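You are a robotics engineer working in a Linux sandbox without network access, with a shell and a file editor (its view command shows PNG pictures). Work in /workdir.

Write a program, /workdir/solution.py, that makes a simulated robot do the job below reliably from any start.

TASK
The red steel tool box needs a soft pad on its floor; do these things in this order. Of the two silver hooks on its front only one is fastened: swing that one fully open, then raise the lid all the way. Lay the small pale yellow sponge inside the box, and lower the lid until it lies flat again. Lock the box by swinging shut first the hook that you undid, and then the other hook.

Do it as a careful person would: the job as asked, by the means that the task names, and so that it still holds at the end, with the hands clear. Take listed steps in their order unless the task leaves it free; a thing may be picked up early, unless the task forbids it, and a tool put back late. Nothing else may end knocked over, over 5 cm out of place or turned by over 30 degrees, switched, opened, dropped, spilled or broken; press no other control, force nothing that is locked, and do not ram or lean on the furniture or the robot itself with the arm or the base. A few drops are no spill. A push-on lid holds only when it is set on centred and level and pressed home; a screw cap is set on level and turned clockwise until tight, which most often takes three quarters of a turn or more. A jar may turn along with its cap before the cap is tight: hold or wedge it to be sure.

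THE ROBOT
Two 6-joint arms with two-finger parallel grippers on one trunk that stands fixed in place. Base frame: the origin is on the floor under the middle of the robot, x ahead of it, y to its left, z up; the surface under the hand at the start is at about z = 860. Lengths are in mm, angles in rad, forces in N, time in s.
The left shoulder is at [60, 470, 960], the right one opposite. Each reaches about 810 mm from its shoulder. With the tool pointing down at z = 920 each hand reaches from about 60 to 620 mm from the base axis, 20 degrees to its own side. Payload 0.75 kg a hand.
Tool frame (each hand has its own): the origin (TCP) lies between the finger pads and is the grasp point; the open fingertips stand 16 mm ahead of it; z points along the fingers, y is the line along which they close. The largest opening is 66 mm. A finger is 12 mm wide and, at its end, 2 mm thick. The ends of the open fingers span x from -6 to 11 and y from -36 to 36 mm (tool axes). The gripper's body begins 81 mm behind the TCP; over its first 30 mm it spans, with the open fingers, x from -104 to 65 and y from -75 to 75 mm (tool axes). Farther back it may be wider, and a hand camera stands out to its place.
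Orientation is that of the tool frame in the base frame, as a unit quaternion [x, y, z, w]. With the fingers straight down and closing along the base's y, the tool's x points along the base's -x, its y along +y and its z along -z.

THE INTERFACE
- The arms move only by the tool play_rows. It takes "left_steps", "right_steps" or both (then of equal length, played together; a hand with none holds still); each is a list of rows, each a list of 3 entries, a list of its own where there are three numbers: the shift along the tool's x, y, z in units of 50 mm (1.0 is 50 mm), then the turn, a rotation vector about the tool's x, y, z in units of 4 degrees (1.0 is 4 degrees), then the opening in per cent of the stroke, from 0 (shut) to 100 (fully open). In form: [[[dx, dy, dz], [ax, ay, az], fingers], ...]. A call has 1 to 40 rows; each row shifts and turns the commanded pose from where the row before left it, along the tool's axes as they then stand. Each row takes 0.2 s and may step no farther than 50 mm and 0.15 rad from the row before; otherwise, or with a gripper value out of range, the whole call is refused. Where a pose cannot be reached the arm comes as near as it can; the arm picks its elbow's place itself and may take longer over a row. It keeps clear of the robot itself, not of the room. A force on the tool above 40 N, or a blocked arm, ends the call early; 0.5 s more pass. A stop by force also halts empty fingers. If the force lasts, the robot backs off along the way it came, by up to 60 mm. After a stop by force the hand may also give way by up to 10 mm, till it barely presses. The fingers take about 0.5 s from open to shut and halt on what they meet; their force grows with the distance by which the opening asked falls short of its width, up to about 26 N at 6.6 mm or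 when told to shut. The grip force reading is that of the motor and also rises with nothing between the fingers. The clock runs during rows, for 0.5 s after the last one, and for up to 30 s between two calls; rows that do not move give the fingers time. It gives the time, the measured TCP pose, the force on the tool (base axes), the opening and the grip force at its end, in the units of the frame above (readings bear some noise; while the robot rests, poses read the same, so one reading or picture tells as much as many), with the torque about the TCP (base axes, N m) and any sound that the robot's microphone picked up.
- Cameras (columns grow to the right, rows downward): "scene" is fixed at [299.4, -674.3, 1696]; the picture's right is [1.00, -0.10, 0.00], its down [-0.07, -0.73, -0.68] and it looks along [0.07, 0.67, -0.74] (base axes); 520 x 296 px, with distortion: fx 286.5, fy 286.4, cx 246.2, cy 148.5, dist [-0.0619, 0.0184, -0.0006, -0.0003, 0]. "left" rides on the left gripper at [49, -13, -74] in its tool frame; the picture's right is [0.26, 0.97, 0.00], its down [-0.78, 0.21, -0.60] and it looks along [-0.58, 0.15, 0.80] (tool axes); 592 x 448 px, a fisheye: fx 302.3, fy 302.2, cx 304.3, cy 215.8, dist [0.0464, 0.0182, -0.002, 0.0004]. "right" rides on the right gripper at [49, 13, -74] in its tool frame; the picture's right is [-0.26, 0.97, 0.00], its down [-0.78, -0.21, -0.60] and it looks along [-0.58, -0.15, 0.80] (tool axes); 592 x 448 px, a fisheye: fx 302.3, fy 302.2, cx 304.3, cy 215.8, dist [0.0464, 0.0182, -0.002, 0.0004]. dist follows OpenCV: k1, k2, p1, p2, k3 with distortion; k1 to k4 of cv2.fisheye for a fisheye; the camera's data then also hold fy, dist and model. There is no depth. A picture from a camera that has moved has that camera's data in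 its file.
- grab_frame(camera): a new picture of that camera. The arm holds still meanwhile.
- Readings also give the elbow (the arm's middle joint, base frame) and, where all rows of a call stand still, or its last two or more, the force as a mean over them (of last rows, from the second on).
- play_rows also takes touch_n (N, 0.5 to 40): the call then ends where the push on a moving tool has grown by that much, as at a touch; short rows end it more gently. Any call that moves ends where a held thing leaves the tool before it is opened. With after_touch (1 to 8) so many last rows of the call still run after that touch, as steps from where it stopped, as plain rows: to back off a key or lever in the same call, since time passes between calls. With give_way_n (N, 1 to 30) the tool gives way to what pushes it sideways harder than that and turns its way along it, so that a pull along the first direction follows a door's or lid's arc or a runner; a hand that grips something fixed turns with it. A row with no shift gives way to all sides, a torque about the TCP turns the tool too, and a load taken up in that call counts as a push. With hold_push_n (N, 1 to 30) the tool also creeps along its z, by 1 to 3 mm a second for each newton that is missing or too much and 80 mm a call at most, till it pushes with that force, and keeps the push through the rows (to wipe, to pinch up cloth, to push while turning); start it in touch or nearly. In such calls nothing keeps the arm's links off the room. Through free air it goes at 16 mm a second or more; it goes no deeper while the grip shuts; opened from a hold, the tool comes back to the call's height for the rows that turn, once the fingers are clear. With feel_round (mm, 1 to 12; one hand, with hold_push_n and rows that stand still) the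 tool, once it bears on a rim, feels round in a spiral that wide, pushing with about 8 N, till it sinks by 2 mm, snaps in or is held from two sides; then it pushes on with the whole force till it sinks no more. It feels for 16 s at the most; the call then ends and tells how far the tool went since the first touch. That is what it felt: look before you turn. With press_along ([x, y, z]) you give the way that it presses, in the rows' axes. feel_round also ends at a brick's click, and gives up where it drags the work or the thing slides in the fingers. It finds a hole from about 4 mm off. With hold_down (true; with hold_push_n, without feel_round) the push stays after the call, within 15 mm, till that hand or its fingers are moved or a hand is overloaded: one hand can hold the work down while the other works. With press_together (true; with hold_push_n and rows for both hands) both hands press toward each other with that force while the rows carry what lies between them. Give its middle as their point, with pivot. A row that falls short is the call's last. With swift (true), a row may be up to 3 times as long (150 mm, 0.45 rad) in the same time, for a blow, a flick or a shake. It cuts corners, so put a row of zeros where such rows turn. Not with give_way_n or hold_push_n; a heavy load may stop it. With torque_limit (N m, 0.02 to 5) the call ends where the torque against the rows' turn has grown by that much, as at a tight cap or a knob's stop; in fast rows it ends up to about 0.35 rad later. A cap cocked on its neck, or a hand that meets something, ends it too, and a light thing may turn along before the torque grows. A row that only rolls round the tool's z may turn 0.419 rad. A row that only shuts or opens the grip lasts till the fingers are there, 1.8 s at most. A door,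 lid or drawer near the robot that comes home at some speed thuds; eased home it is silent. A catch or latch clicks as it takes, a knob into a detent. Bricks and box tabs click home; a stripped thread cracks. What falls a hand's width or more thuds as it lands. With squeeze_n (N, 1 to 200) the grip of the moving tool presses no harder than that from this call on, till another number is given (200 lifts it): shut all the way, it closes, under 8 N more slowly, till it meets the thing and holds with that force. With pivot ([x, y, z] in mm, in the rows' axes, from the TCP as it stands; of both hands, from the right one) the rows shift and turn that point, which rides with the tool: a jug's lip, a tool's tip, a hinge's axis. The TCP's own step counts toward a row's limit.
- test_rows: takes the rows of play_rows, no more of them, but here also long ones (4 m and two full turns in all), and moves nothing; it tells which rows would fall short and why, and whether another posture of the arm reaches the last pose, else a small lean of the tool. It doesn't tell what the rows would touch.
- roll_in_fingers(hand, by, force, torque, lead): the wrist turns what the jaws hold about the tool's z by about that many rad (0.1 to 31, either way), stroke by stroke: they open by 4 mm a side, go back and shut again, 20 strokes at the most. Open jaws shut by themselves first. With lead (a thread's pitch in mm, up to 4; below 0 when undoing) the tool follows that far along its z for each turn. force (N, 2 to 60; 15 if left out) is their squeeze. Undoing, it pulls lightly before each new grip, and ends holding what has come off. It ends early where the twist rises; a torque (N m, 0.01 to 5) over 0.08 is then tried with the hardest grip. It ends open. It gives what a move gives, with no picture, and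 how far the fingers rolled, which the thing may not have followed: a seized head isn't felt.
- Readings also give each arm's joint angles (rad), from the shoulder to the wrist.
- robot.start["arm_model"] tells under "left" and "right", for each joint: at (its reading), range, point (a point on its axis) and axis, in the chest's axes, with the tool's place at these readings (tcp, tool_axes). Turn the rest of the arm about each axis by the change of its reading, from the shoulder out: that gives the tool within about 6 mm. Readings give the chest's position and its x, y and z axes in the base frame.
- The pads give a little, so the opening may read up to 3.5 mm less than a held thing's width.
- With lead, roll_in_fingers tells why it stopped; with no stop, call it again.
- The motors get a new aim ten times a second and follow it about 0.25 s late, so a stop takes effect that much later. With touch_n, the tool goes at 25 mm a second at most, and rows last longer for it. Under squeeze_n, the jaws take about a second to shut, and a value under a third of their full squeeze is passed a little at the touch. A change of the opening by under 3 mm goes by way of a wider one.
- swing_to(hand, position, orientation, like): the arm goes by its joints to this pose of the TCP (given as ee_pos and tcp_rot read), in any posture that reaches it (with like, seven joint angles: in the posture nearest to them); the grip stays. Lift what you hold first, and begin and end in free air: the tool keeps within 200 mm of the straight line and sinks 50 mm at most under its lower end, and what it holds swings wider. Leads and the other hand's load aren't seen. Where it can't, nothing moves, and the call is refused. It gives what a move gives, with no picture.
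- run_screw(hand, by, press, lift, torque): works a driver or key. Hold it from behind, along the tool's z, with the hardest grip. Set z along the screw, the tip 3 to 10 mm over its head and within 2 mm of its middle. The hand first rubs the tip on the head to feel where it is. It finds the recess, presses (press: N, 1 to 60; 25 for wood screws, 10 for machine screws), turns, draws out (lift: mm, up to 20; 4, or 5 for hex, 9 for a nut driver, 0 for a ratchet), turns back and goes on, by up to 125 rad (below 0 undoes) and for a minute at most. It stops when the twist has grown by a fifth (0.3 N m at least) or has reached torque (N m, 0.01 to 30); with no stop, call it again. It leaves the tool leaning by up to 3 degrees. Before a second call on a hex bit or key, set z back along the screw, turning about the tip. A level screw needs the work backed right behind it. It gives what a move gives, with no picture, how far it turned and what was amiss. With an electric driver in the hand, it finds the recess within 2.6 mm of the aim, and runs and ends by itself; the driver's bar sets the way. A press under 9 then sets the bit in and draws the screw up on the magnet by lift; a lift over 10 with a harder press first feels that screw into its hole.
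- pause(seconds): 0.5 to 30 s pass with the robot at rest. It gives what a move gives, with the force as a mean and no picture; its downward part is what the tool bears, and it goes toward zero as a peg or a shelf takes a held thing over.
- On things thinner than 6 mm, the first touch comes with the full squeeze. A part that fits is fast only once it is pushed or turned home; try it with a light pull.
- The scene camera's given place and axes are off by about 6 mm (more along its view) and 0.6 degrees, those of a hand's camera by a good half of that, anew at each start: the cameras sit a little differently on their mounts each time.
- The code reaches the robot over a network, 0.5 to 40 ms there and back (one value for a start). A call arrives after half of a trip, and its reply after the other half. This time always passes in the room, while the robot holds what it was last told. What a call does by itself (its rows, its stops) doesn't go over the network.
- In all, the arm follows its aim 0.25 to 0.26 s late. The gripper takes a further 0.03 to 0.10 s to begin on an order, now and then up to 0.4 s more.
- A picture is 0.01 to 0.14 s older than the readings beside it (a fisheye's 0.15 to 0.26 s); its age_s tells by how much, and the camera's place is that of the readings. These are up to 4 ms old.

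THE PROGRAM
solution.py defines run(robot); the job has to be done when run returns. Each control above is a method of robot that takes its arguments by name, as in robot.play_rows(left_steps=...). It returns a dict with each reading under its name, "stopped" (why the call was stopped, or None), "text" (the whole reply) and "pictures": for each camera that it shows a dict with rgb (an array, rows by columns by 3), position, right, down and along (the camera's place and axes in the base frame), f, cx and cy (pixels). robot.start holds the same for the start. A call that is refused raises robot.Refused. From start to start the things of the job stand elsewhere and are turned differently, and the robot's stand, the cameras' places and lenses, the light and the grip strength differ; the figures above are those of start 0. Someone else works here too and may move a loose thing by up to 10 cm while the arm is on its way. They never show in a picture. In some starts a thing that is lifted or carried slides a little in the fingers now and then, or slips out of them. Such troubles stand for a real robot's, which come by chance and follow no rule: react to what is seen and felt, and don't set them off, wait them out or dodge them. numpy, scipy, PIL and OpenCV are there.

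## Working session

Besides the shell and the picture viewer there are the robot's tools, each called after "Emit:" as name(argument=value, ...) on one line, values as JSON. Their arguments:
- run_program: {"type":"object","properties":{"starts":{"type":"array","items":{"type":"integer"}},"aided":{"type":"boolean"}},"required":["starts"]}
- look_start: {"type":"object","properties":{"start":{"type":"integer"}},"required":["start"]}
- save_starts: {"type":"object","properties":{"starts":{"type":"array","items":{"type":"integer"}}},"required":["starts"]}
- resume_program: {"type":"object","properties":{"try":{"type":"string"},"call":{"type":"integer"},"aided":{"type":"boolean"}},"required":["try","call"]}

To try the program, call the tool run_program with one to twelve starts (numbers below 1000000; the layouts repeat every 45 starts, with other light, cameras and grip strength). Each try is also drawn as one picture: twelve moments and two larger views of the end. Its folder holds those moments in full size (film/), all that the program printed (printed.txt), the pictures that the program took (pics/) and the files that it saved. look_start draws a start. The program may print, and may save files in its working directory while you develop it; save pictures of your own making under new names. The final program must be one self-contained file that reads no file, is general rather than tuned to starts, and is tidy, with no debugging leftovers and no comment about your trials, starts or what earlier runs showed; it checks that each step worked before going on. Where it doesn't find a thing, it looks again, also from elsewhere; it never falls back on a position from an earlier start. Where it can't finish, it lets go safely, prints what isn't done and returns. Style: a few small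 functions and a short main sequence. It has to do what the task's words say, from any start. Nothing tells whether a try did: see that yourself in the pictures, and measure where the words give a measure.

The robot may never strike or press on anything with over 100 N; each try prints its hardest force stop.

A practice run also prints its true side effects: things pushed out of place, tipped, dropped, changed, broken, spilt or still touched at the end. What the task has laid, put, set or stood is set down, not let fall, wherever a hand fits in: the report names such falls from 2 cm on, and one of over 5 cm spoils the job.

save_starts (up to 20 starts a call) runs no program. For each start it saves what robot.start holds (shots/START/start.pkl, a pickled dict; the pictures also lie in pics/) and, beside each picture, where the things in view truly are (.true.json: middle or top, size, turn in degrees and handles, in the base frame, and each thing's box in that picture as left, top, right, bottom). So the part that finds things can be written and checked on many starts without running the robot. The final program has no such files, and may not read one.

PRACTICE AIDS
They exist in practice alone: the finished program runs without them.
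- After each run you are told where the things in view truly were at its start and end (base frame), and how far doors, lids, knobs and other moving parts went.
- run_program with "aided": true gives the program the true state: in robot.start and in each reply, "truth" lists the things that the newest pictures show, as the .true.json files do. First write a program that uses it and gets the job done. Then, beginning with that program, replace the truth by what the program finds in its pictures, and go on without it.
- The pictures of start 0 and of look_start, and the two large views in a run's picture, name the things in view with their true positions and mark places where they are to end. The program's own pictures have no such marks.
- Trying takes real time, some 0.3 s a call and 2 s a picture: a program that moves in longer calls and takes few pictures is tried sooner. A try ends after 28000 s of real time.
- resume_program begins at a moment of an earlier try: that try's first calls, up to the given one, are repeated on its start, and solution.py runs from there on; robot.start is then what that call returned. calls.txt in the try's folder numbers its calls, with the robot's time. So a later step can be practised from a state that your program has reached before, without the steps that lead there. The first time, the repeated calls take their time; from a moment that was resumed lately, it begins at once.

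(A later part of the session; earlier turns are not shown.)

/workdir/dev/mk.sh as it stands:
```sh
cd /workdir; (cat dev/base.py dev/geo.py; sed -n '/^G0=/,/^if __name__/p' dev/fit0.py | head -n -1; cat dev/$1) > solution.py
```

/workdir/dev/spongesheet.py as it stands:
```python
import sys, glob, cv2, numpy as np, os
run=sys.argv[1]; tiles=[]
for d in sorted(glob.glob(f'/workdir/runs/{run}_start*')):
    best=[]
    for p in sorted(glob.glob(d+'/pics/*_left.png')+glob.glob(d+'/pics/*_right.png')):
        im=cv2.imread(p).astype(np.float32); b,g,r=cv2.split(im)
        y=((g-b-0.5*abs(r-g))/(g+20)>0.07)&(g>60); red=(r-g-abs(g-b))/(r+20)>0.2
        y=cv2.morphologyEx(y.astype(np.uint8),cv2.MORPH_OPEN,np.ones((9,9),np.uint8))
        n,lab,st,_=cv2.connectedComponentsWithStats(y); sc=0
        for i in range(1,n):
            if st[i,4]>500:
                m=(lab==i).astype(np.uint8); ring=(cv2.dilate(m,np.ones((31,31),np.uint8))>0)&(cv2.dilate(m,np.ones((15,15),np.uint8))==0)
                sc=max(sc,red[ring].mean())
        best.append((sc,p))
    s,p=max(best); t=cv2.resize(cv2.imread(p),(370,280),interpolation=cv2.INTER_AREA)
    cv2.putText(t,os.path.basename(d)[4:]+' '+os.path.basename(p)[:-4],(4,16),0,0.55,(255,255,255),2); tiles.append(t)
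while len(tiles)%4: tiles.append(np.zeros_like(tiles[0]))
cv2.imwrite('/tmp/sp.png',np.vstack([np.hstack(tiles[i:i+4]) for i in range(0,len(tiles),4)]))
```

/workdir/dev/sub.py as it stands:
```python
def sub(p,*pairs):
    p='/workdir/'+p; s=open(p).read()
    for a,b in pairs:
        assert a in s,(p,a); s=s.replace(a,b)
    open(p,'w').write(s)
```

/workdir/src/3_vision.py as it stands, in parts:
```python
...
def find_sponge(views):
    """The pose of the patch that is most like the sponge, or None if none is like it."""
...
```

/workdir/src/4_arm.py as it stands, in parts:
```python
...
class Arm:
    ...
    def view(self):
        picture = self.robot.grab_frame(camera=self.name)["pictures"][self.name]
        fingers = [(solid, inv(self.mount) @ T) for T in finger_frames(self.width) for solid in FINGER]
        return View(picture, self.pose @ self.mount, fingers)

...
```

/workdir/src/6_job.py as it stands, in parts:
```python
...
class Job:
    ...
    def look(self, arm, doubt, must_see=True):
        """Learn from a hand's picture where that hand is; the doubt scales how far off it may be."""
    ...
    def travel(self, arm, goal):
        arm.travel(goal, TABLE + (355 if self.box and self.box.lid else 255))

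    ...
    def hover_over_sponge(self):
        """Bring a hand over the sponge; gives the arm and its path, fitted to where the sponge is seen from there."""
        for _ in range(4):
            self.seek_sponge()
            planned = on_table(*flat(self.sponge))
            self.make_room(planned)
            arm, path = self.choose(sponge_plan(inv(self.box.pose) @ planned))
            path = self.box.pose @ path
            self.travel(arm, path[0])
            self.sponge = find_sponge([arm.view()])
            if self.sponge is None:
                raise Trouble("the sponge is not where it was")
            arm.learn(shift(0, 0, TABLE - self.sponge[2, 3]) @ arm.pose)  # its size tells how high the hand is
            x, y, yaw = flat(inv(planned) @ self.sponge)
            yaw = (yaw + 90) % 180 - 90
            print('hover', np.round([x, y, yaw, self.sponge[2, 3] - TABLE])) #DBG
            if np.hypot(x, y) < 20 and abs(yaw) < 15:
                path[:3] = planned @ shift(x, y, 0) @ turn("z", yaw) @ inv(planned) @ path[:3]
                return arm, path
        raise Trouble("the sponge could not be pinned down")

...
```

```bash
cd /workdir && cat src/1_geometry.py src/2_models.py src/3_vision.py; cat mk.sh; cat dev/dbg.py
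```

```text
"""Unhook and open the red tool box, lay the sponge inside, close the box and hook it again.

Every contact is aimed by fitting a model of the box to a hand camera's picture. Where a part of the
box is out of the arms' reach, the box is slid closer by its handle and put back at the end.
Lengths are in mm and angles in degrees; poses are 4x4 matrices, or arrays of them.
"""
import itertools
from collections import namedtuple
from contextlib import suppress

import cv2
import numpy as np
from numpy.linalg import inv, norm
from scipy.ndimage import map_coordinates
from scipy.optimize import least_squares, minimize
from scipy.spatial import ConvexHull
from scipy.spatial.distance import cdist
from scipy.spatial.transform import Rotation

TABLE = 860


class Trouble(Exception):
    """A step did not have the effect that it should have."""


# ---------------------------------------------------------------- geometry

def shift(*xyz):
    """Translation by a vector, or by three coordinates."""
    v = np.asarray(xyz[0]) if len(xyz) == 1 else np.stack(np.broadcast_arrays(*xyz), -1)
    T = np.tile(np.eye(4), v.shape[:-1] + (1, 1))
    T[..., :3, 3] = v
    return T


def turn(axis, degrees):
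    i, j = {"x": (1, 2), "y": (2, 0), "z": (0, 1)}[axis]
    a = np.radians(degrees)
    T = np.tile(np.eye(4), np.shape(a) + (1, 1))
    T[..., i, i], T[..., i, j], T[..., j, i], T[..., j, j] = np.cos(a), -np.sin(a), np.sin(a), np.cos(a)
    return T


def pose(rotation, position=(0, 0, 0)):
    T = shift(position)
    T[..., :3, :3] = rotation
    return T


def spin(degrees):
    """Rotation matrix of a rotation vector."""
    return Rotation.from_rotvec(degrees, degrees=True).as_matrix()


def spin_of(T):
    return Rotation.from_matrix(T[..., :3, :3]).as_rotvec(degrees=True)


def apply(T, points):
    return np.asarray(points, float) @ np.swapaxes(T[..., :3, :3], -1, -2) + T[..., None, :3, 3]


def unit(v):
    return v / (norm(v, axis=-1, keepdims=True) + 1e-12)


def angle(y, x):
    return np.degrees(np.arctan2(y, x))


def on_table(x, y, yaw):
    return shift(x, y, TABLE) @ turn("z", yaw)


def flat(T):
    """The x, y and yaw of a pose."""
    return np.array([T[0, 3], T[1, 3], angle(T[1, 0], T[0, 0])])


def combinations(*values):
    """Every combination of the values, as one column for each argument."""
    return np.array(list(itertools.product(*values)), float).T[..., None]


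class Solid:
    """A convex solid, with the colour that it has in pictures."""

    def __init__(self, points, colour=None):
        hull = ConvexHull(points)
        self.points, self.colour = hull.points[hull.vertices], colour
        self.planes = np.unique(hull.equations.round(5), axis=0)

    def gap(self, points):
        return (points @ self.planes[:, :3].T + self.planes[:, 3]).max(-1)

    def ray_lengths(self, eye, rays):
        slopes = rays @ self.planes[:, :3].T
        lengths = -(self.planes[:, :3] @ eye + self.planes[:, 3]) / np.where(abs(slopes) < 1e-9, 1e-9, slopes)
        entry = np.where(slopes < 0, lengths, 0).max(1)
        return np.where(entry < np.where(slopes >= 0, lengths, np.inf).min(1), entry, np.inf)

    def outline(self, eye, spacing):
        """Points along the outline as seen from the eye, and the outline's direction there."""
        gaps = self.planes[:, :3] @ eye + self.planes[:, 3]
        if gaps.max() < 1:
            return np.zeros((0, 3)), np.zeros((0, 3))
        ahead, sights = -self.planes[gaps.argmax(), :3], self.points - eye
        ring = self.points[ConvexHull(sights @ across(ahead).T / (sights @ ahead)[:, None]).vertices]
        sides = np.roll(ring, -1, 0) - ring
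        counts = (norm(sides, axis=1) / spacing + 0.7).astype(int)
        side = np.repeat(np.arange(len(ring)), counts)
        along = np.concatenate([(np.arange(n) + 0.5) / max(n, 1) for n in counts])
        return ring[side] + sides[side] * along[:, None], unit(sides[side])


def across(direction):
    first = unit(np.cross(direction, [0.3, 0.5, 0.8]))
    return np.array([first, np.cross(unit(direction), first)])


def block(x, y, z, colour=None, rounding=0):
    signs = np.array(list(itertools.product((-1, 1), repeat=3)))
    corners = np.array(list(itertools.product(x, y, z))) - rounding * signs
    return Solid(np.concatenate([corners + rounding * signs * unit(d) for d in signs[1:] + 1]), colour)


def rod(start, end, radius, colour):
    t = np.arange(12) * np.pi / 6
    ring = radius * np.column_stack([np.cos(t), np.sin(t)]) @ across(np.subtract(end, start))
    return Solid(np.concatenate([ring + start, ring + end]), colour)


# ---------------------------------------------------------------- the things
# Box frame: origin under the middle of the box, x from its left hook to its right one, y to its back.

LID_OPEN, HOOK_OPEN, BOX_GYRATION = 105, 60, 110
HOOK_X, HOOK_Z, PIN_Y, PIN_Z, HANDLE_Z = (-120, 120), 85, -114.3, 140.8, 200.5
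DISC = rod((0, -109, 0), (0, -103.2, 0), 12, "metal")
HOOK = [block((5.6, 13), (-109, -103.2), (0, 67.4), "unknown"),
        block((-12, 13), (-109, -103.2), (60.6, 68.4), "unknown"),
        block((7.5, 11), (-125, -109), (44, 63), "unknown")]
SHELL = block((-200, 200), (-100, 100), (0, 167), "red", 6)
BODY = block((-200, 200), (-100, 100), (0, 122), "red", 6)
LID = block((-200, 200), (-100, 100), (118, 167), "red", 6)
LID_FITTINGS = ([rod((-48, 0, HANDLE_Z), (48, 0, HANDLE_Z), 4.3, "chrome")]
                + [block((x - 13, x + 13), (-9, 9), (167, 209), "unknown") for x in (-60, 60)]
                + [rod((x, -115.2, PIN_Z), (x, -113.4, PIN_Z), 5.9, "metal") for x in HOOK_X]
                + [rod((x, -114, PIN_Z), (x, -100, PIN_Z), 3.3, "metal") for x in HOOK_X])
SPONGE = block((-32.5, 32.5), (-22.5, 22.5), (0, 28), "yellow", 5)


def lid_frame(degrees):
    return shift(0, 102, 120) @ turn("x", -np.asarray(degrees)) @ shift(0, -102, -120)


def hook_frame(index, degrees):
    return shift(HOOK_X[index], 0, HOOK_Z) @ turn("y", degrees)


class Box:
    """What is known of the box; a hook whose angle is not known has None."""

    def __init__(self, place, lid, hooks):
        self.pose, self.lid, self.hooks = place, lid, hooks

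    def parts(self):
        lid = lid_frame(self.lid)
        parts = [(BODY, np.eye(4)), (LID, lid)] if self.lid else [(SHELL, lid)]
        parts += [(solid, lid) for solid in LID_FITTINGS]
        for index, degrees in enumerate(self.hooks):
            solids = [DISC] if degrees is None else [DISC] + HOOK
            parts += [(solid, hook_frame(index, degrees or 0)) for solid in solids]
        return parts


# ---------------------------------------------------------------- the hand, in the tool frame

STROKE = 66
FINGER = [Solid([(-2, -1.5, 17), (11, -1.5, 17), (11, 3, 17), (-2, 3, 17), (-28, 0, -60), (-28, 32, -60),
                 (-10, -1, -10), (19, -1, -25), (19, 19, -25), (25, 0, -60), (25, 32, -60)], "unknown"),
          Solid([(x, y, z) for x, z in ((18, -33), (26, -42), (31, -50), (31, -58), (26, -85), (-25, -85), (-22, -40))
                 for y in (0, 34)], "unknown")]
FINGER_EDGES = [((-0.57, -0.33, 15.15), (-17.52, 4.1, -35), 14), ((1.4, -0.33, 15.15), (5.3, -0.33, 15.15), 4),
                ((9.53, 1.3, 14), (16.75, 15.1, -20), 14)]
FINGERTIP_SKIN = np.array(  # of the shut fingers, from the middle of their end, with a margin
    [(u * (7 + 0.27 * d) - 0.06 * d, v * (2.8 + 0.39 * d), -d)
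     for d in range(22) for u in (-1, 0, 1) for v in (-1, 0, 1) if u or v])
HAND_BALLS = np.array(  # x, y, z, radius: the finger roots, the rail, the two cameras and the wrist
    [(x, y, -50, 4) for x in (-14, 18) for y in (-18, 18)] + [(x, y, -22, 0) for x in (-9, 13) for y in (-12, 12)]
    + [(x, y, -95, 15) for x in (-15, 10) for y in np.linspace(-62, 62, 6)]
    + [(52, -13, -80, 14), (52, 13, -80, 14), (-88, 0, -120, 28), (-50, 0, -120, 18)]
    + [(-5, 0, z, 36) for z in (-140, -170, -200)], float)


def finger_frames(opening):
    return [np.diag([1, side, 1, 1.0]) @ shift(0, opening / 2, 0) for side in (1, -1)]


def camera_mount(side):
    axes = [[0.256 * side, -0.7753, -0.5773], [0.9667, 0.2055 * side, 0.1527 * side], [0, -0.5971, 0.8022]]
    return pose(Rotation.from_matrix(axes).as_matrix(), (49, -13 * side, -74))


# ---------------------------------------------------------------- pictures

class View:
    """A picture, the pose of its camera, and the fingers that stand in it."""

    def __init__(self, picture, camera=None, fingers=()):
        self.picture, self.fingers = picture, list(fingers)
        axes = np.column_stack([picture["right"], picture["down"], picture["along"]])
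        self.camera = pose(Rotation.from_matrix(axes).as_matrix(), picture["position"]) if camera is None else camera
        self.fisheye = picture["model"] == "fisheye"
        self.lens = [*picture["dist"][:4 if self.fisheye else 2][::-1], 1]
        self.focal, self.centre = [picture["f"], picture["fy"]], [picture["cx"], picture["cy"]]
        self.rgb = cv2.GaussianBlur(picture["rgb"].astype(np.float32), (0, 0), 0.6)
        red, green, blue = cv2.split(self.rgb)
        self.redness = (red - green - abs(green - blue)) / (red + 20)
        self.yellowness = (green - blue - 0.5 * abs(red - green)) / (green + 20)

    def project(self, points):
        """Pixels of points that are given in the camera's frame."""
        radius = norm(points[..., :2], axis=-1, keepdims=True) + 1e-9
        t = np.arctan2(radius, points[..., 2:])
        t = t if self.fisheye else np.tan(np.minimum(t, 1))
        return points[..., :2] / radius * t * np.polyval(self.lens, t * t) * self.focal + self.centre

    def rays(self, pixels):
        xy = (pixels - self.centre) / self.focal
        radius = t = norm(xy, axis=-1, keepdims=True) + 1e-9
        for _ in range(6):
            t = radius / np.polyval(self.lens, t * t)
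        t = t if self.fisheye else np.arctan(t)
        return np.concatenate([xy / radius * np.sin(t), np.cos(t)], -1)

    def pixels(self, points):
        return self.project(apply(inv(self.camera), points))

    def on_plane(self, pixels, height):
        rays = self.rays(pixels) @ self.camera[:3, :3].T
        return self.camera[:3, 3] + rays * (height - self.camera[2, 3]) / np.minimum(rays[..., 2:], -1e-3)

    def shows(self, pixels):
        """Which pixels lie in the picture and clear of the fingers."""
        shown = (pixels > 4).all(-1) & (pixels < np.array(self.rgb.shape[1::-1]) - 5).all(-1)
        if self.fingers:
            shown &= (first_hits(self.fingers, self.rays(pixels.reshape(-1, 2))) < 0).reshape(shown.shape)
        return shown

    def normals(self, points, directions):
        tangents = unit(self.project(points + 0.1 * directions) - self.project(points))
        return tangents[:, ::-1] * [1, -1]


def sample(image, pixels):
    return map_coordinates(image, [pixels[..., 1], pixels[..., 0]], order=1, mode="nearest")


def first_hits(parts, rays):
    """For each ray from the camera, the index of the part that it meets first, or -1."""
    lengths = np.array([solid.ray_lengths(inv(T)[:3, 3], rays @ T[:3, :3]) for solid, T in parts])
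    return np.where(np.isfinite(lengths.min(0)), lengths.argmin(0), -1)


def find_steps(image, fine_image, pixels, normals, reach):
    """Where the image drops along each normal, and by how much; the fine image places the drop exactly."""
    offsets = np.arange(-reach - 2, reach + 2.1, 0.5)
    line = pixels[:, None] + offsets[:, None] * normals[:, None]
    coarse, fine, offsets = sample(image, line), sample(fine_image, line), offsets[3:-3]
    drops, slopes = coarse[:, :-6] - coarse[:, 6:], fine[:, 2:-4] - fine[:, 4:-2]
    best = np.argmax(np.minimum(drops, 0.3) * (1 - 0.5 * (offsets / reach) ** 2) + 0.2 * drops, 1)
    near = np.clip(best[:, None] + np.arange(-4, 5), 0, len(offsets) - 1)
    weights = np.maximum(np.take_along_axis(slopes, near, 1), 1e-3) ** 2
    found = pixels + normals * np.average(offsets[near], 1, weights)[:, None]
    return found, drops[np.arange(len(best)), best]


def fit_edges(view, edges, images, least_step, frame, spread, reaches):
    """The motion that lays a model's edges on the picture's, and which edges then agree.

    The spread tells how far the model is likely to be shifted along the frame's axes and turned about them.
    """
    def motion(x):
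        return frame @ pose(spin(x[3:]), x[:3]) @ inv(frame)

    def misses(x):
        return ((view.project(apply(motion(x), points)) - found) * normals).sum(1)

    x, stiffness, agree = np.zeros(6), np.array(spread) ** -2.0, np.zeros(0, bool)
    for reach in reaches:
        points, normals = edges(motion(x), reach)
        if len(points) < 10:
            continue
        found, steps = find_steps(*images, view.project(points), normals, reach)
        points, scale = apply(inv(motion(x)), points), max(reach / 4, 0.8)
        for _ in range(4):
            miss = misses(x)
            slopes = np.array([misses(x + 0.01 * e) - miss for e in np.eye(6)]) / 0.01
            weighted = slopes * (steps > least_step) / (2 * scale + 2 * miss ** 2 / scale)
            x = x - np.linalg.solve(weighted @ slopes.T + np.diag(stiffness), weighted @ miss + stiffness * x)
        agree = (steps > least_step) & (abs(misses(x)) < 1.5)
    return motion(x), agree


def fit_mount(view, mount):
    """The true place of a hand camera, from the edges of the open fingers in its picture."""
    def edges(motion, _):
        points, normals = [], []
        for frame, (start, end, count) in itertools.product(finger_frames(STROKE), FINGER_EDGES):
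            T, line = motion @ inv(mount) @ frame, np.linspace(start, end, count + 1)[1:]
            inner = np.column_stack([np.full(count, 3), np.ones(count), np.minimum(line[:, 2] - 3, 12)])
            line, inner = apply(T, line), apply(T, inner)
            normal = view.normals(line, unit(line[-1] - line[0]))
            outward = ((view.project(line) - view.project(inner)) * normal).sum(1, keepdims=True)
            points, normals = points + [line], normals + [normal * np.sign(outward)]
        return np.concatenate(points), np.concatenate(normals)

    grey = view.rgb.mean(2)
    motion, agree = fit_edges(view, edges, (-0.3 * np.log(grey + 25), -grey), 0.09,
                              np.eye(4), (3, 3, 3, 0.2, 0.2, 0.2), (25, 15, 8, 5, 3, 3))
    return mount @ inv(motion) if agree.mean() > 0.5 else mount


def fit_box(view, box, frame, spread, reaches):
    """The pose of the box near the one expected, and which of its visible edges agree with the picture."""
    expected = inv(view.camera) @ box.pose

    def edges(motion, reach):
        parts = [(solid, motion @ expected @ T) for solid, T in box.parts()]
        outlines = [(i, T, *solid.outline(inv(T)[:3, 3], 6 if solid.colour == "red" else 2))
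                    for i, (solid, T) in enumerate(parts) if solid.colour != "unknown"]
        owners = np.concatenate([np.full(len(p), i) for i, _, p, _ in outlines])
        points = np.concatenate([apply(T, p) for _, T, p, _ in outlines])
        normals = view.normals(points, np.concatenate([d @ T[:3, :3].T for _, T, _, d in outlines]))
        pixels, scene = view.project(points), parts + view.fingers
        colours = np.array([solid.colour for solid, _ in scene] + ["none"])
        inner, rim, beside, outer = [first_hits(scene, view.rays(pixels + d * normals)) for d in (-2, -0.3, 0.3, 2)]
        red = colours[owners] == "red"
        backdrop = np.where(red, "none", "red")
        clean = ((rim == owners) & (colours[inner] == colours[owners]) & (colours[beside] == backdrop)
                 & (colours[outer] == backdrop) & view.shows(pixels))
        handle = colours[owners] == "chrome"
        near_handle = (cdist(pixels, pixels[handle & (rim == owners)]) < min(reach, 20)).any(1)
        upward = (motion @ expected @ lid_frame(box.lid))[:3, 2]
        mirrors_lid = handle & (unit(view.rays(pixels + normals) - view.rays(pixels)) @ upward < -0.2)
        clean &= np.where(red, ~near_handle, ~mirrors_lid & (reach < 10))
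        return points[clean], (normals * np.where(red, 1, -1)[:, None])[clean]

    images = np.minimum(view.redness, 0.27), view.rgb[..., 0] - view.rgb[..., 1]
    motion, agree = fit_edges(view, edges, images, 0.12, inv(view.camera) @ frame, spread, reaches)
    return view.camera @ motion @ expected, agree


def blobs(mask, least_area):
    """The convex outlines of a mask's patches, the largest first, each with its pixels."""
    count, labels, stats, _ = cv2.connectedComponentsWithStats(
        cv2.morphologyEx(mask.astype(np.uint8), cv2.MORPH_OPEN, np.ones((3, 3), np.uint8)))
    for label in sorted(range(1, count), key=lambda i: -stats[i, cv2.CC_STAT_AREA]):
        if stats[label, cv2.CC_STAT_AREA] >= least_area:
            pixels = np.argwhere(labels == label)[:, ::-1].astype(np.float32)
            borders = np.concatenate([pixels + d for d in np.float32([[0.5, 0], [-0.5, 0], [0, 0.5], [0, -0.5]])])
            yield cv2.convexHull(borders), pixels


def match_outline(view, points, outline, yaws=(0, 60, 120)):
    """The pose, at about the table's height, in which a thing has this outline, and how well it fills it (0 to 1)."""
    def place(x):
        return shift(0, 0, x[3]) @ on_table(*x[:3])

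    def fill(x):
        hull = cv2.convexHull(view.pixels(apply(place(x), points)).astype(np.float32))
        shared = cv2.intersectConvexConvex(hull, outline)[0]
        return shared / (cv2.contourArea(hull) + cv2.contourArea(outline) - shared)

    def search(yaw):
        simplex = [*middle[:2], yaw, 0] + np.diag([0, 15, 15, 15, 10])[:, 1:]
        options = {"initial_simplex": simplex, "xatol": 0.5, "fatol": 0.01}
        return minimize(lambda x: (x[3] / 80) ** 2 - fill(x), simplex[0], method="Nelder-Mead", options=options).x

    middle = view.on_plane((outline.min(0) + outline.max(0)) / 2, TABLE + points[:, 2].mean())[0]
    best = max(map(search, yaws), key=fill)
    return place(best), fill(best)


def find_box(view, lid, yaws):
    """A rough pose of the box with its lid at this angle, and how sure that is."""
    points = np.concatenate([BODY.points, apply(lid_frame(lid), LID.points)])
    patches = list(blobs(view.redness > 0.2, 60))
    outlines = [cv2.convexHull(np.concatenate([p[0] for p in patches[:n]])) for n in (1, 2)[:len(patches)]]
    return max((match_outline(view, points, o, yaws) for o in outlines), key=lambda m: m[1], default=(None, 0))


def sponge_colour(view, pixels):
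    """How well a patch's colour suits the sponge (up to 1): paler than the room, and less orange than wood."""
    colours = np.array([sample(channel, pixels) for channel in cv2.split(view.rgb)])
    pallor = np.percentile(colours[1], 75) / np.percentile(view.rgb[..., 1], 80)
    red, green, blue = colours.mean(1) / view.rgb[view.redness < 0.1].mean(0)
    return min(pallor / 1.2, 1) * min(2 - 3 * (red - green) / max(red - blue, 0.1), 1)


def find_sponge(views):
    """The pose of the patch that is most like the sponge, or None if none is like it."""
    matches = [(None, 0.62)]
    for view, least in itertools.product(views, (0.09, 0.13)):
        for outline, pixels in blobs(view.yellowness > least, 30):
            middle = view.on_plane(pixels.mean(0), TABLE + 14)
            distance = norm(middle - view.camera[:3, 3])
            size = np.sqrt(len(pixels)) * distance / view.focal[0]
            if 35 < size < 90 and norm(middle[:2]) < 800 and view.shows(outline[:, 0]).all():
                place, fill = match_outline(view, SPONGE.points, outline)
                solidity = len(pixels) / cv2.contourArea(outline)
                matches.append((place, fill * solidity * sponge_colour(view, pixels)))
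    print('sponge', max([m[1] for m in matches[1:]], default=0), [(flat(m[0]).round(), round(m[0][2,3]-TABLE)) for m in matches[1:] if m[1] == max(k[1] for k in matches[1:])]) #DBG
    return max(matches, key=lambda match: match[1])[0]


def yellow_area(view, box):
    """The area of the box's floor that looks yellow, in square mm."""
    floor = combinations(range(-190, 191, 5), range(-90, 91, 5), [20])[..., 0].T
    pixels = view.pixels(apply(box.pose, floor))
    return 25 * (view.shows(pixels) & (sample(view.yellowness, pixels) > 0.07)).sum()


def metal_share(view, box, points):
    """For each set of points in the box's frame, the share that does not look red."""
    pixels = view.pixels(apply(box.pose, points))
    shown = view.shows(pixels)
    metal = np.clip((0.3 - sample(view.redness, pixels)) / 0.15, 0, 1)
    return (metal * shown).sum(-1) / np.maximum(shown.sum(-1), 0.6 * shown.shape[-1])


def front_evidence(views, box):
    """Positive where the hooks' discs are seen on what is taken for the front, negative where they are missing."""
    discs = np.array([(x + dx, -108, HOOK_Z + dz) for x in HOOK_X for dx in (-6, 0, 6) for dz in (-6, 0, 6)])
    evidence = 0
    for view, disc in itertools.product(views, np.split(discs, 2)):
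        facing = -unit(apply(inv(box.pose), [view.camera[:3, 3]])[0] - disc[4])[1]
        contrast = metal_share(view, box, disc) - metal_share(view, box, disc - [28, 0, 0])
        evidence += max(facing - 0.1, 0) * view.shows(view.pixels(apply(box.pose, disc))).mean() * (contrast - 0.35)
    return evidence


def hook_angle(view, box, index):
    """The angle at which the hook's outline stands out best from the red around it, or None."""
    def contrast(degrees):
        T = inv(view.camera) @ box.pose @ hook_frame(index, degrees)
        points, directions = map(np.concatenate, zip(*[solid.outline(inv(T)[:3, 3], 2) for solid in HOOK]))
        points = apply(T, points)
        pixels, normals = view.project(points), view.normals(points, directions @ T[:3, :3].T)
        inner, outer = pixels - 1.5 * normals, pixels + 1.5 * normals
        free = first_hits([(solid, T) for solid in (DISC, *HOOK)], view.rays(outer)) < 0
        shown = free & view.shows(inner) & view.shows(outer)
        drops = np.clip(2 - 2 * sample(red, inner) / sample(red, outer), -1, 1)
        return drops[shown].sum() / max(shown.sum(), 0.6 * free.sum())

    red = np.maximum(view.rgb[..., 0] - view.rgb[..., 1], 0) + 10
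    angles = np.arange(-6, HOOK_OPEN + 7)
    contrasts = np.array([contrast(degrees) for degrees in angles])
    if contrasts.max() < 0.3:
        return None
    return np.average(angles, weights=np.maximum(contrasts - 0.85 * contrasts.max(), 0))


def table_edge(views, box):
    """The x of the table's near edge: the first long straight step in colour between the box and the robot."""
    xs = np.arange(apply(box.pose, SHELL.points)[:, 0].min(), 100, -3)
    grid = np.stack(np.broadcast_arrays(xs[:, None], box.pose[1, 3] + np.arange(-500, 500, 10), TABLE), -1)
    strengths = []
    for view in views:
        pixels = view.pixels(grid)
        shown = view.shows(pixels) & (sample(view.redness, pixels) < 0.2)
        shades = np.stack([np.log(sample(channel, pixels) + 20) for channel in cv2.split(view.rgb)], -1)
        steps, valid = shades[4:] - shades[:-4], shown[4:] & shown[:-4]
        strengths.append([norm(np.median(s[v], 0)) if v.sum() > 20 else 0 for s, v in zip(steps, valid)])
    strengths = np.sort(strengths, 0)[-2]
    print('edge',[(int(x),round(float(v),2)) for x,v in zip(xs[2:-2],strengths) if v>0.1][::2]) #DBG
    if strengths.max() < 0.15:
        raise Trouble("the table's edge was not seen")
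    return xs[2:-2][np.argmax(strengths > max(0.15, strengths.max() / 2))] - 5


# mk.sh [v|q|final]: v = verbose debug, q = debug without per-look lines, final = clean
cd /workdir
if [ "$1" = final ]; then cat src/*.py | grep -v '#DBG$' > solution.py
else (cat src/*.py dev/dbg.py; [ "$1" = v ] && echo VERBOSE=True || echo VERBOSE=False) > solution.py; fi
python3 -c "import ast;ast.parse(open('solution.py').read())"; wc -l solution.py


import pickle, time
import builtins
def print(*a):
    with open('log.txt', 'a') as f: builtins.print(*[round(float(x), 2) if isinstance(x, float) else x for x in a], file=f)
np.set_printoptions(suppress=True, linewidth=200, legacy='1.25')
LOOKS = []
def dbg_start(job):
    robot = job.robot
    class Spy:
        start = robot.start; Refused = robot.Refused
        def __getattr__(s, k):
            def call(**kw):
                r = getattr(robot, k)(**kw); Spy.last = r
                if k == 'play_rows':
                    h = 'left' if 'left_steps' in kw else 'right'
                    CALLS.append((r['clock'], h, len(kw[h + '_steps']), r[h + '_ft_force'], r[h + '_gripper_width'], r[h + '_ee_pos']))
                    if r.get('sound') or 'thud' in r['text'] or 'click' in r['text']: print('   sound', r['clock'], r.get('sound') or [l for l in r['text'].split('\n') if 'thud' in l or 'click' in l])
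                    if 'short' in r['text']: print('   SHORT', r['clock'], [l[:200] for l in r['text'].split('\n') if 'short' in l])
                    if r['stopped']: print('   STOP', r['clock'], r['stopped'], r[h + '_ft_force'])
                    if norm(r[h + '_ft_force']) > 28: print('   F', r['clock'], r[h + '_ft_force'])
                return r
            return call
    job.robot = Spy()
    for a in job.arms.values(): a.robot = job.robot
CALLS = []
def dbg_look(job, arm, view, seen, agree):
    r = job.robot.last; tr = {t['name']: t for t in r.get('truth', [])} if hasattr(job.robot, 'last') else {}
    d = inv(job.box.pose) @ seen; tcp = (inv(seen) @ arm.pose)[:3, 3] - (inv(job.box.pose) @ arm.pose)[:3, 3]
    n = len(LOOKS)
    LOOKS.append(dict(name=arm.name, camera=view.camera, fingers=[(FINGER.index(s), T) for s, T in view.fingers], prior=job.box.pose, seen=seen, lid=job.box.lid, hooks=list(job.box.hooks), mount=arm.mount, pose=arm.pose, pic=view.picture, truth=tr, agree=agree))
    with open(f'look{n:03d}.pkl', 'wb') as f: pickle.dump(LOOKS[-1], f)
    if VERBOSE: print(f'  look{n}', arm.name[0], f'{agree.sum()}/{len(agree)}', tcp.round(1), spin_of(d).round(1), *[f"{k.split()[0] if 'latch' in k else 'lid'}={t['now']}" for k, t in tr.items() if 'tool box' in k and 'now' in t])

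FOLLOWS = []
def dbg_follow(arm, start, want):
    FOLLOWS.append(dict(side=arm.side, start=start, want=want, heading=arm.heading.copy(), aim=joints_for(arm.side, arm.aim)[0], got=arm.joints, clock=CALLS[-1][0], rows=CALLS[-1][2], force=CALLS[-1][3], errors=arm.errors))
    with open('follows.pkl', 'wb') as f: pickle.dump(FOLLOWS, f)
SCENES = []
def dbg_scene(job, view, seen, agree):
    tr = {t['name']: t for t in job.robot.last.get('truth', [])}
    SCENES.append(0)
    with open(f'scene{len(SCENES):03d}.pkl', 'wb') as f: pickle.dump(dict(camera=view.camera, fingers=[], prior=job.box.pose, seen=seen, lid=job.box.lid, hooks=list(job.box.hooks), pic=view.picture, truth=tr, agree=agree), f)
    if VERBOSE: print(f'  scene{len(SCENES)} {agree.sum()}/{len(agree)}', flat(inv(job.box.pose) @ seen).round(1), (flat(seen)[:2] - tr['tool box']['centre'][:2]).round(1) if 'tool box' in tr else '')
SW = []
def dbg_lid(job, arm):
    r = job.robot.grab_frame(camera=arm.name)
    print('   held lid', *[t['now'] for t in r.get('truth', []) if t['name'] == 'tool box lid'])
```

```bash
cd /workdir && python3 dev/spongesheet.py 042; ls runs | tail -20
```

```text
038_start125
038_start129
039_start125
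039_start129
039_start86
040_start125
041_start125
042_start136
042_start137
042_start138
042_start139
042_start140
042_start141
042_start142
042_start143
042_start144
042_start145
042_start146
042_start147
043_start137
```

View /tmp/sp.png

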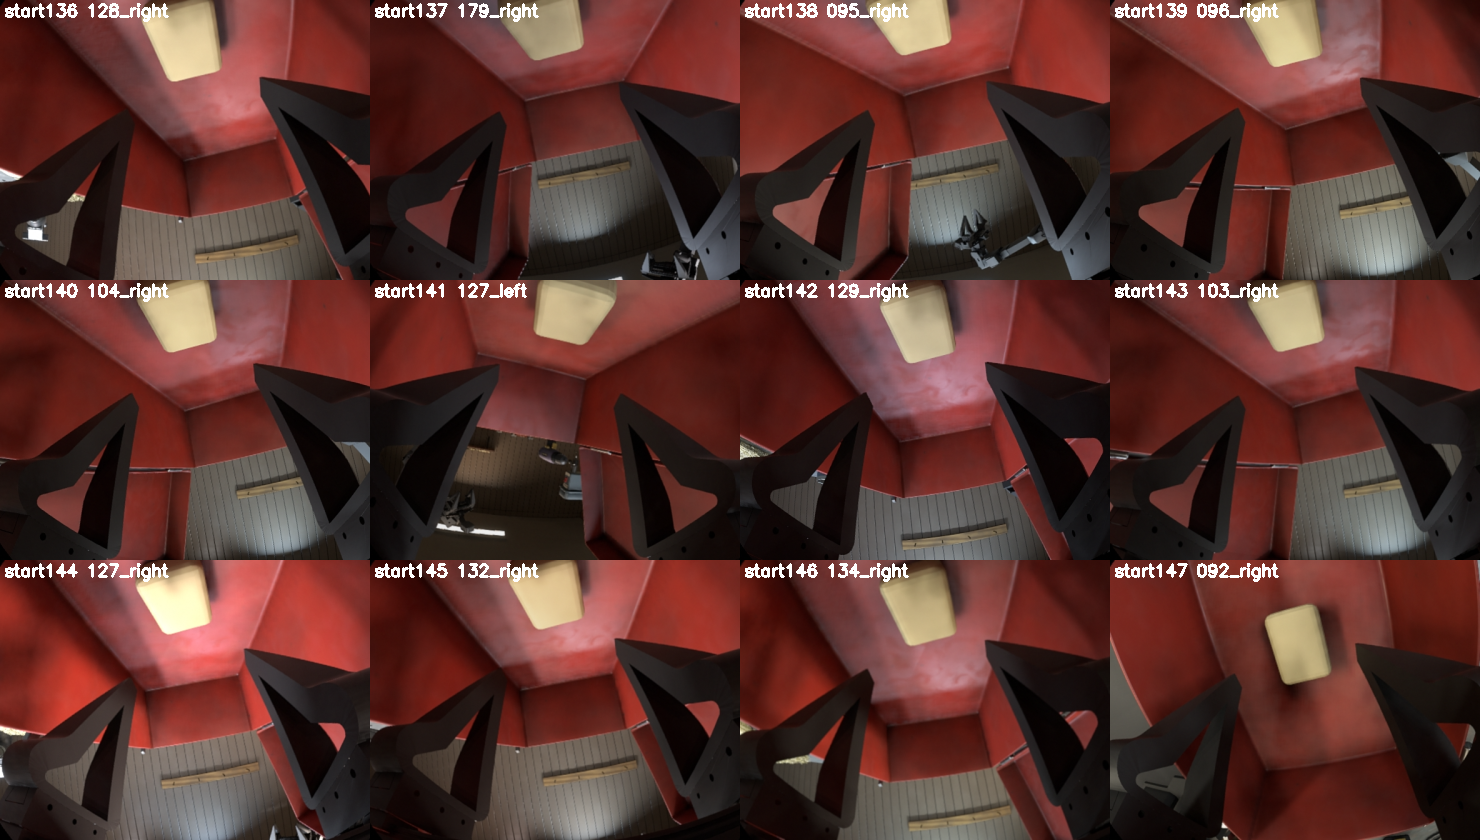

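```bash
cd /workdir && ls runs/042_start137 runs/042_start137/pics | head -100; cat runs/042_start137/printed.txt; cat dev/layerr.py; cat dev/v.py; cat dev/sm.py
```

```text
runs/042_start137:
calls.txt
film
film.png
pics
printed.txt
solution.py

runs/042_start137/pics:
000_left.json
000_left.png
000_right.json
000_right.png
000_scene.json
000_scene.png
009_scene.json
009_scene.png
010_left.json
010_left.png
015_right.json
015_right.png
022_scene.json
022_scene.png
023_left.json
023_left.png
024_scene.json
024_scene.png
025_right.json
025_right.png
029_left.json
029_left.png
038_scene.json
038_scene.png
041_scene.json
041_scene.png
042_left.json
042_left.png
045_scene.json
045_scene.png
046_left.json
046_left.png
049_left.json
049_left.png
052_left.json
052_left.png
068_scene.json
068_scene.png
069_left.json
069_left.png
071_scene.json
071_scene.png
072_left.json
072_left.png
075_left.json
075_left.png
077_left.json
077_left.png
080_left.json
080_left.png
091_scene.json
091_scene.png
092_left.json
092_left.png
097_right.json
097_right.png
116_scene.json
116_scene.png
117_left.json
117_left.png
120_right.json
120_right.png
124_right.json
124_right.png
140_scene.json
140_scene.png
141_left.json
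141_left.png
144_right.json
144_right.png
148_right.json
148_right.png
163_scene.json
163_scene.png
164_left.json
164_left.png
167_right.json
167_right.png
171_right.json
171_right.png
179_right.json
179_right.png
186_scene.json
186_scene.png
187_left.json
187_left.png
190_left.json
190_left.png
192_left.json
192_left.png
194_left.json
Setback, trying to lay the sponge in the box: the way was blocked
Setback, trying to lay the sponge in the box: the way was blocked
Setback, trying to lay the sponge in the box: the way was blocked
Done.
import sys; A=list(sys.argv)
exec(open('/workdir/dev/v.py').read())
import re
def pic(f):
    p=json.load(open(f[:-4]+'.json')); p['rgb']=cv2.imread(f)[...,::-1].copy(); return p
# sideways place of the laid sponge in the box, from the scene picture or the truth after laying
for d in sorted(sum([glob.glob(f'/workdir/runs/{r}_*') for r in A[1:]],[])):
    try: log=open(d+'/log.txt').read()
    except: continue
    m=re.search(r'== lay the sponge.*?plan (-?1) (\S+) (\S+) \[([^\]]*)\] \[([^\]]*)\].*?hover (\[.*?\]).*?== lower the lid.*?scene(\d+)',log,re.S)
    if not m: continue
    L=pickle.load(open(f'{d}/scene{int(m[7]):03d}.pkl','rb')); T=L['truth']
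    if 'waxing sponge' in T and 'tool box' in T:
        r=L['seen'][:3,:3].T@(np.array(T['waxing sponge']['centre'])-T['tool box']['centre']); how='true'
    else:
        v=View(L['pic'],L['camera']); s=find_sponge([v])
        if s is None: continue
        p=v.on_plane(v.pixels(apply(s,[(0,0,14)])),TABLE+18); r=apply(inv(L['seen']),p)[0]; how='seen'
    print(d[14:],'arm',m[1],'z',m[5],'hover',m[6],how,r[:2].round())
import sys; sys.argv=['x']
exec(open('/workdir/dev/lk.py').read())
def sc(run,n,k=2,crop=None):
    d=glob.glob(f'/workdir/runs/{run}*')[0]
    L=pickle.load(open(f'{d}/scene{n:03d}.pkl','rb'))
    im=cv2.resize(L['pic']['rgb'][...,::-1],None,fx=k,fy=k,interpolation=cv2.INTER_CUBIC)
    if crop: im=im[int(crop[1]*k):int(crop[3]*k),int(crop[0]*k):int(crop[2]*k)]
    return im,L
import sys,glob,re
for d in sorted(glob.glob(f'/workdir/runs/{sys.argv[1]}*')):
    print('##',d.split('/')[-1]); step=''; out=[]
    L=open(d+'/log.txt').read().split('\n')
    for l in L:
        w=l.split()
        if not w: continue
        nums=[float(x) for x in re.findall(r'-?\d+\.?\d*',l)]
        if w[0]=='==': step=''.join(x[:5] for x in w[1:] if x!='the')[:14]; continue
        if w[0].startswith('look'):
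            a,b=map(int,w[2].split('/'))
            if a/max(b,1)>0.65 and a>36: continue
        elif w[0].startswith('scene'):
            if nums[1]>110 and (max(map(abs,nums[3:5]))<8): continue
        elif w[0]=='mount':
            if nums[-1]>0.75: continue
        elif w[0]=='survey':
            if step.startswith('find'): continue
        elif w[0]=='front':
            if abs(nums[0]-nums[1])>0.08: continue
        elif w[0]=='sponge':
            if nums[0]>0.74: continue
        elif w[0] in('edge','off','pushed','width'): continue
        elif w[0]=='hook':
            if len(nums)>1 and min(abs(nums[1]),abs(nums[1]-60))<2: continue
        elif w[0]=='hover':
            if max(map(abs,nums))<12: continue
        elif w[0]=='track': l=f'track {nums[-3:]}'
        elif w[0]=='plan':
            if nums[1]<0.7: continue
            l=l[:20]
        elif w[0]=='pinch':
            if max(map(abs,nums[1:]))<4: continue
        elif w[0]=='carried':
            if max(map(abs,nums[1:]))<9: continue
        elif w[0]=='slid':
            if max(abs(nums[0]-nums[4]),abs(nums[1]-nums[5]))<14 and abs(nums[2]-nums[6])<4: continue
        elif w[0]=='sweep':
            if max(map(abs,nums))<3.5: continue
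        elif w[0]=='laid':
            if nums[0]>2000: continue
        elif w[0]=='held':
            if not nums or min(abs(nums[0]),abs(nums[0]-105))<1 or nums[0]>80: continue
        elif w[0]=='F':
            if sum(x*x for x in nums[1:])**.5<33: continue
        print('  ',step,l.strip()[:150])
```

```bash
cd /workdir && python3 - <<'E'
exec(open('dev/sub.py').read())
sub('src/6_job.py',
("""            path = self.box.pose @ path
            self.travel(arm, path[0])
            self.sponge = find_sponge([arm.view()])
""","""            path = self.box.pose @ path
            self.travel(arm, path[-1])
            self.look(arm, 5)  # the hand has little room in the box, so it learns first where it is above it
            self.travel(arm, path[0])
            self.sponge = find_sponge([arm.view()])
"""))
E
bash mk.sh v
```

```text
1255 solution.py
```

Emit:
run_program(starts=[137,141,147,136], aided=true)

```text
start 137: the program ran to its end; ended at 493 s after 168 calls; force stops 0; side effects: none; picture: runs/044_start137/film.png
truly, at the start (base frame, mm): left tool box latch middle [352.0, 220.0, 974.0], turned to 0.0 degrees (shut 0.0, open 60.0); tool box lid middle [466.0, 111.0, 1017.0], turned to -0.0 degrees (shut 0.0, open 105.0); waxing sponge middle [350.0, -170.0, 874.0]; tool box middle [468.0, 111.0, 922.0], turned -87.0 degrees; right tool box latch middle [367.0, -42.0, 955.0], turned to 60.0 degrees (shut 0.0, open 60.0); drill direction switch middle [509.0, -429.0, 1024.0], slid to 5.0 (shut -5.0, open 5.0); cordless drill middle [514.0, -429.0, 998.0], turned 82.0 degrees; drill trigger middle [517.0, -407.0, 1015.0], slid to -0.0 (shut 0.0, open 8.0); drill chuck middle [528.0, -331.0, 1058.0], turned to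 0.0 degrees (shut 0.0, open 360.0); drill battery middle [514.0, -424.0, 884.0], turned 82.0 degrees; wooden vee block middle [515.0, 530.0, 876.0], turned -86.0 degrees; ball-peen hammer middle [532.0, -698.0, 873.0], turned 86.0 degrees; steel bench block middle [530.0, 670.0, 870.0], turned -97.0 degrees
truly, at the end (base frame, mm): left tool box latch middle [349.0, 215.0, 974.0], turned to 0.1 degrees (shut 0.0, open 60.0); tool box lid middle [462.0, 105.0, 1017.0], turned to -0.0 degrees (shut 0.0, open 105.0); tool box middle [464.0, 106.0, 922.0], turned -87.0 degrees; right tool box latch middle [361.0, -25.0, 974.0], turned to 0.0 degrees (shut 0.0, open 60.0)
truly, parts that move: left tool box latch turns from 0 (shut) to 60 (open) degrees: 0 at the start, 0 to 60 on the way, 0.1 at the end; tool box lid turns from 0 (shut) to 105 (open) degrees: -0 at the start, -0 to 105 on the way, -0 at the end; right tool box latch turns from 0 (shut) to 60 (open) degrees: 60 at the start, -0 to 60 on the way, 0 at the end; drill direction switch slides from -5 (shut) to 5 (open) mm: 5 at the start, 5 to 5 on the way, 5 at the end; drill trigger slides from 0 (shut) to 8 (open) mm: -0 at the start, -0 to -0 on the way, -0 at the end; drill chuck turns from 0 (shut) to 360 (open) degrees: 0 at the start, 0 to 0 on the way, 0 at the end; drill press switch turns from -12 (shut) to 12 (open) degrees: -12 at the start, -12 to -12 on the way, -12 at the end

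start 141: the program ran to its end; ended at 473 s after 201 calls; force stops 0; side effects: none; picture: runs/044_start141/film.png
truly, at the start (base frame, mm): left tool box latch middle [370.0, 239.0, 974.0], turned to 0.0 degrees (shut 0.0, open 60.0); tool box lid middle [484.0, 130.0, 1017.0], turned to -0.0 degrees (shut 0.0, open 105.0); waxing sponge middle [350.0, -120.0, 874.0]; tool box middle [486.0, 130.0, 922.0], turned -87.0 degrees; right tool box latch middle [385.0, -24.0, 955.0], turned to 60.0 degrees (shut 0.0, open 60.0); drill direction switch middle [509.0, -379.0, 1024.0], slid to 5.0 (shut -5.0, open 5.0); cordless drill middle [514.0, -379.0, 998.0], turned 82.0 degrees; drill chuck middle [528.0, -281.0, 1058.0], turned to 0.0 degrees (shut 0.0, open 360.0); drill battery middle [514.0, -374.0, 884.0], turned 82.0 degrees; ball-peen hammer middle [532.0, -648.0, 873.0], turned 86.0 degrees; drill battery release latch middle [522.0, -318.0, 886.0], turned to -0.0 degrees (shut 0.0, open 14.0)
truly, at the end (base frame, mm): left tool box latch middle [374.0, 257.0, 974.0], turned to 0.1 degrees (shut 0.0, open 60.0); tool box lid middle [485.0, 145.0, 1017.0], turned to -0.0 degrees (shut 0.0, open 105.0); tool box middle [487.0, 145.0, 922.0], turned -88.0 degrees; right tool box latch middle [382.0, 17.0, 974.0], turned to 0.0 degrees (shut 0.0, open 60.0); drill direction switch middle [509.0, -379.0, 1024.0], slid to 5.0 (shut -5.0, open 5.0); drill chuck middle [528.0, -281.0, 1058.0], turned to 0.0 degrees (shut 0.0, open 360.0); cordless drill middle [514.0, -379.0, 998.0], turned 82.0 degrees; drill trigger middle [517.0, -357.0, 1015.0], slid to -0.0 (shut 0.0, open 8.0)
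truly, parts that move: left tool box latch turns from 0 (shut) to 60 (open) degrees: 0 at the start, 0 to 60 on the way, 0.1 at the end; tool box lid turns from 0 (shut) to 105 (open) degrees: -0 at the start, -0 to 105 on the way, -0 at the end; right tool box latch turns from 0 (shut) to 60 (open) degrees: 60 at the start, -0 to 60 on the way, 0 at the end; drill direction switch slides from -5 (shut) to 5 (open) mm: 5 at the start, 5 to 5 on the way, 5 at the end; drill chuck turns from 0 (shut) to 360 (open) degrees: 0 at the start, 0 to 0 on the way, 0 at the end; drill battery release latch turns from 0 (shut) to 14 (open) degrees: -0 at the start, -0 to -0 on the way, -0 at the end; drill trigger slides from 0 (shut) to 8 (open) mm: -0 at the start, -0 to -0 on the way, -0 at the end

start 147: the program ran to its end; ended at 386 s after 153 calls; force stops 0; side effects: none; picture: runs/044_start147/film.png
truly, at the start (base frame, mm): left tool box latch middle [346.0, 12.0, 974.0], turned to 0.0 degrees (shut 0.0, open 60.0); tool box lid middle [470.0, -86.0, 1017.0], turned to -0.0 degrees (shut 0.0, open 105.0); waxing sponge middle [350.0, -370.0, 874.0]; tool box middle [472.0, -86.0, 922.0], turned -81.0 degrees; right tool box latch middle [386.0, -248.0, 955.0], turned to 60.0 degrees (shut 0.0, open 60.0); steel bench block middle [530.0, 470.0, 870.0], turned -97.0 degrees; wooden vee block middle [515.0, 330.0, 876.0], turned -86.0 degrees; drill chuck middle [527.0, -531.0, 1058.0], turned to 0.0 degrees (shut 0.0, open 360.0)
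truly, at the end (base frame, mm): left tool box latch middle [342.0, 19.0, 974.0], turned to 0.1 degrees (shut 0.0, open 60.0); tool box lid middle [465.0, -78.0, 1017.0], turned to -0.0 degrees (shut 0.0, open 105.0); tool box middle [467.0, -78.0, 922.0], turned -81.0 degrees; right tool box latch middle [378.0, -218.0, 974.0], turned to 0.0 degrees (shut 0.0, open 60.0); drill chuck middle [527.0, -531.0, 1058.0], turned to 0.0 degrees (shut 0.0, open 360.0)
truly, parts that move: left tool box latch turns from 0 (shut) to 60 (open) degrees: 0 at the start, 0 to 60 on the way, 0.1 at the end; tool box lid turns from 0 (shut) to 105 (open) degrees: -0 at the start, -0 to 105 on the way, -0 at the end; right tool box latch turns from 0 (shut) to 60 (open) degrees: 60 at the start, -0 to 60 on the way, 0 at the end; drill chuck turns from 0 (shut) to 360 (open) degrees: 0 at the start, 0 to 0 on the way, 0 at the end; drill trigger slides from 0 (shut) to 8 (open) mm: -0 at the start, -0 to -0 on the way, -0 at the end; drill battery release latch turns from 0 (shut) to 14 (open) degrees: -0 at the start, -0 to -0 on the way, -0 at the end

start 136: the program ran to its end; ended at 514 s after 222 calls; force stops 0; side effects: none; picture: runs/044_start136/film.png
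truly, at the start (base frame, mm): left tool box latch middle [579.0, -197.0, 974.0], turned to 0.0 degrees (shut 0.0, open 60.0); tool box lid middle [458.0, -96.0, 1017.0], turned to -0.0 degrees (shut 0.0, open 105.0); waxing sponge middle [350.0, -370.0, 874.0]; tool box middle [456.0, -96.0, 922.0], turned 97.0 degrees; right tool box latch middle [546.0, 64.0, 955.0], turned to 60.0 degrees (shut 0.0, open 60.0); drill chuck middle [528.0, -531.0, 1058.0], turned to 0.0 degrees (shut 0.0, open 360.0); drill trigger middle [517.0, -607.0, 1015.0], slid to -0.0 (shut 0.0, open 8.0); cordless drill middle [514.0, -629.0, 998.0], turned 82.0 degrees; drill battery release latch middle [522.0, -568.0, 886.0], turned to -0.0 degrees (shut 0.0, open 14.0); steel bench block middle [530.0, 470.0, 870.0], turned -97.0 degrees; drill battery middle [514.0, -624.0, 884.0], turned 82.0 degrees; wooden vee block middle [515.0, 330.0, 876.0], turned -86.0 degrees; centre punch middle [595.0, -485.0, 865.0], turned -102.0 degrees
truly, at the end (base frame, mm): left tool box latch middle [574.0, -191.0, 974.0], turned to 0.1 degrees (shut 0.0, open 60.0); tool box lid middle [454.0, -89.0, 1017.0], turned to -0.0 degrees (shut 0.0, open 105.0); tool box middle [452.0, -90.0, 922.0], turned 97.0 degrees; right tool box latch middle [546.0, 48.0, 974.0], turned to 0.0 degrees (shut 0.0, open 60.0); drill chuck middle [528.0, -531.0, 1058.0], turned to 0.0 degrees (shut 0.0, open 360.0)
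truly, parts that move: left tool box latch turns from 0 (shut) to 60 (open) degrees: 0 at the start, 0 to 60 on the way, 0.1 at the end; tool box lid turns from 0 (shut) to 105 (open) degrees: -0 at the start, -0 to 105 on the way, -0 at the end; right tool box latch turns from 0 (shut) to 60 (open) degrees: 60 at the start, -0 to 60 on the way, 0 at the end; drill chuck turns from 0 (shut) to 360 (open) degrees: 0 at the start, 0 to 0 on the way, 0 at the end; drill trigger slides from 0 (shut) to 8 (open) mm: -0 at the start, -0 to -0 on the way, -0 at the end; drill battery release latch turns from 0 (shut) to 14 (open) degrees: -0 at the start, -0 to -0 on the way, -0 at the end; broom head bristles turns from 0 (shut) to 28 (open) degrees: 0.1 at the start, 0.1 to 0.1 on the way, 0.1 at the end
```

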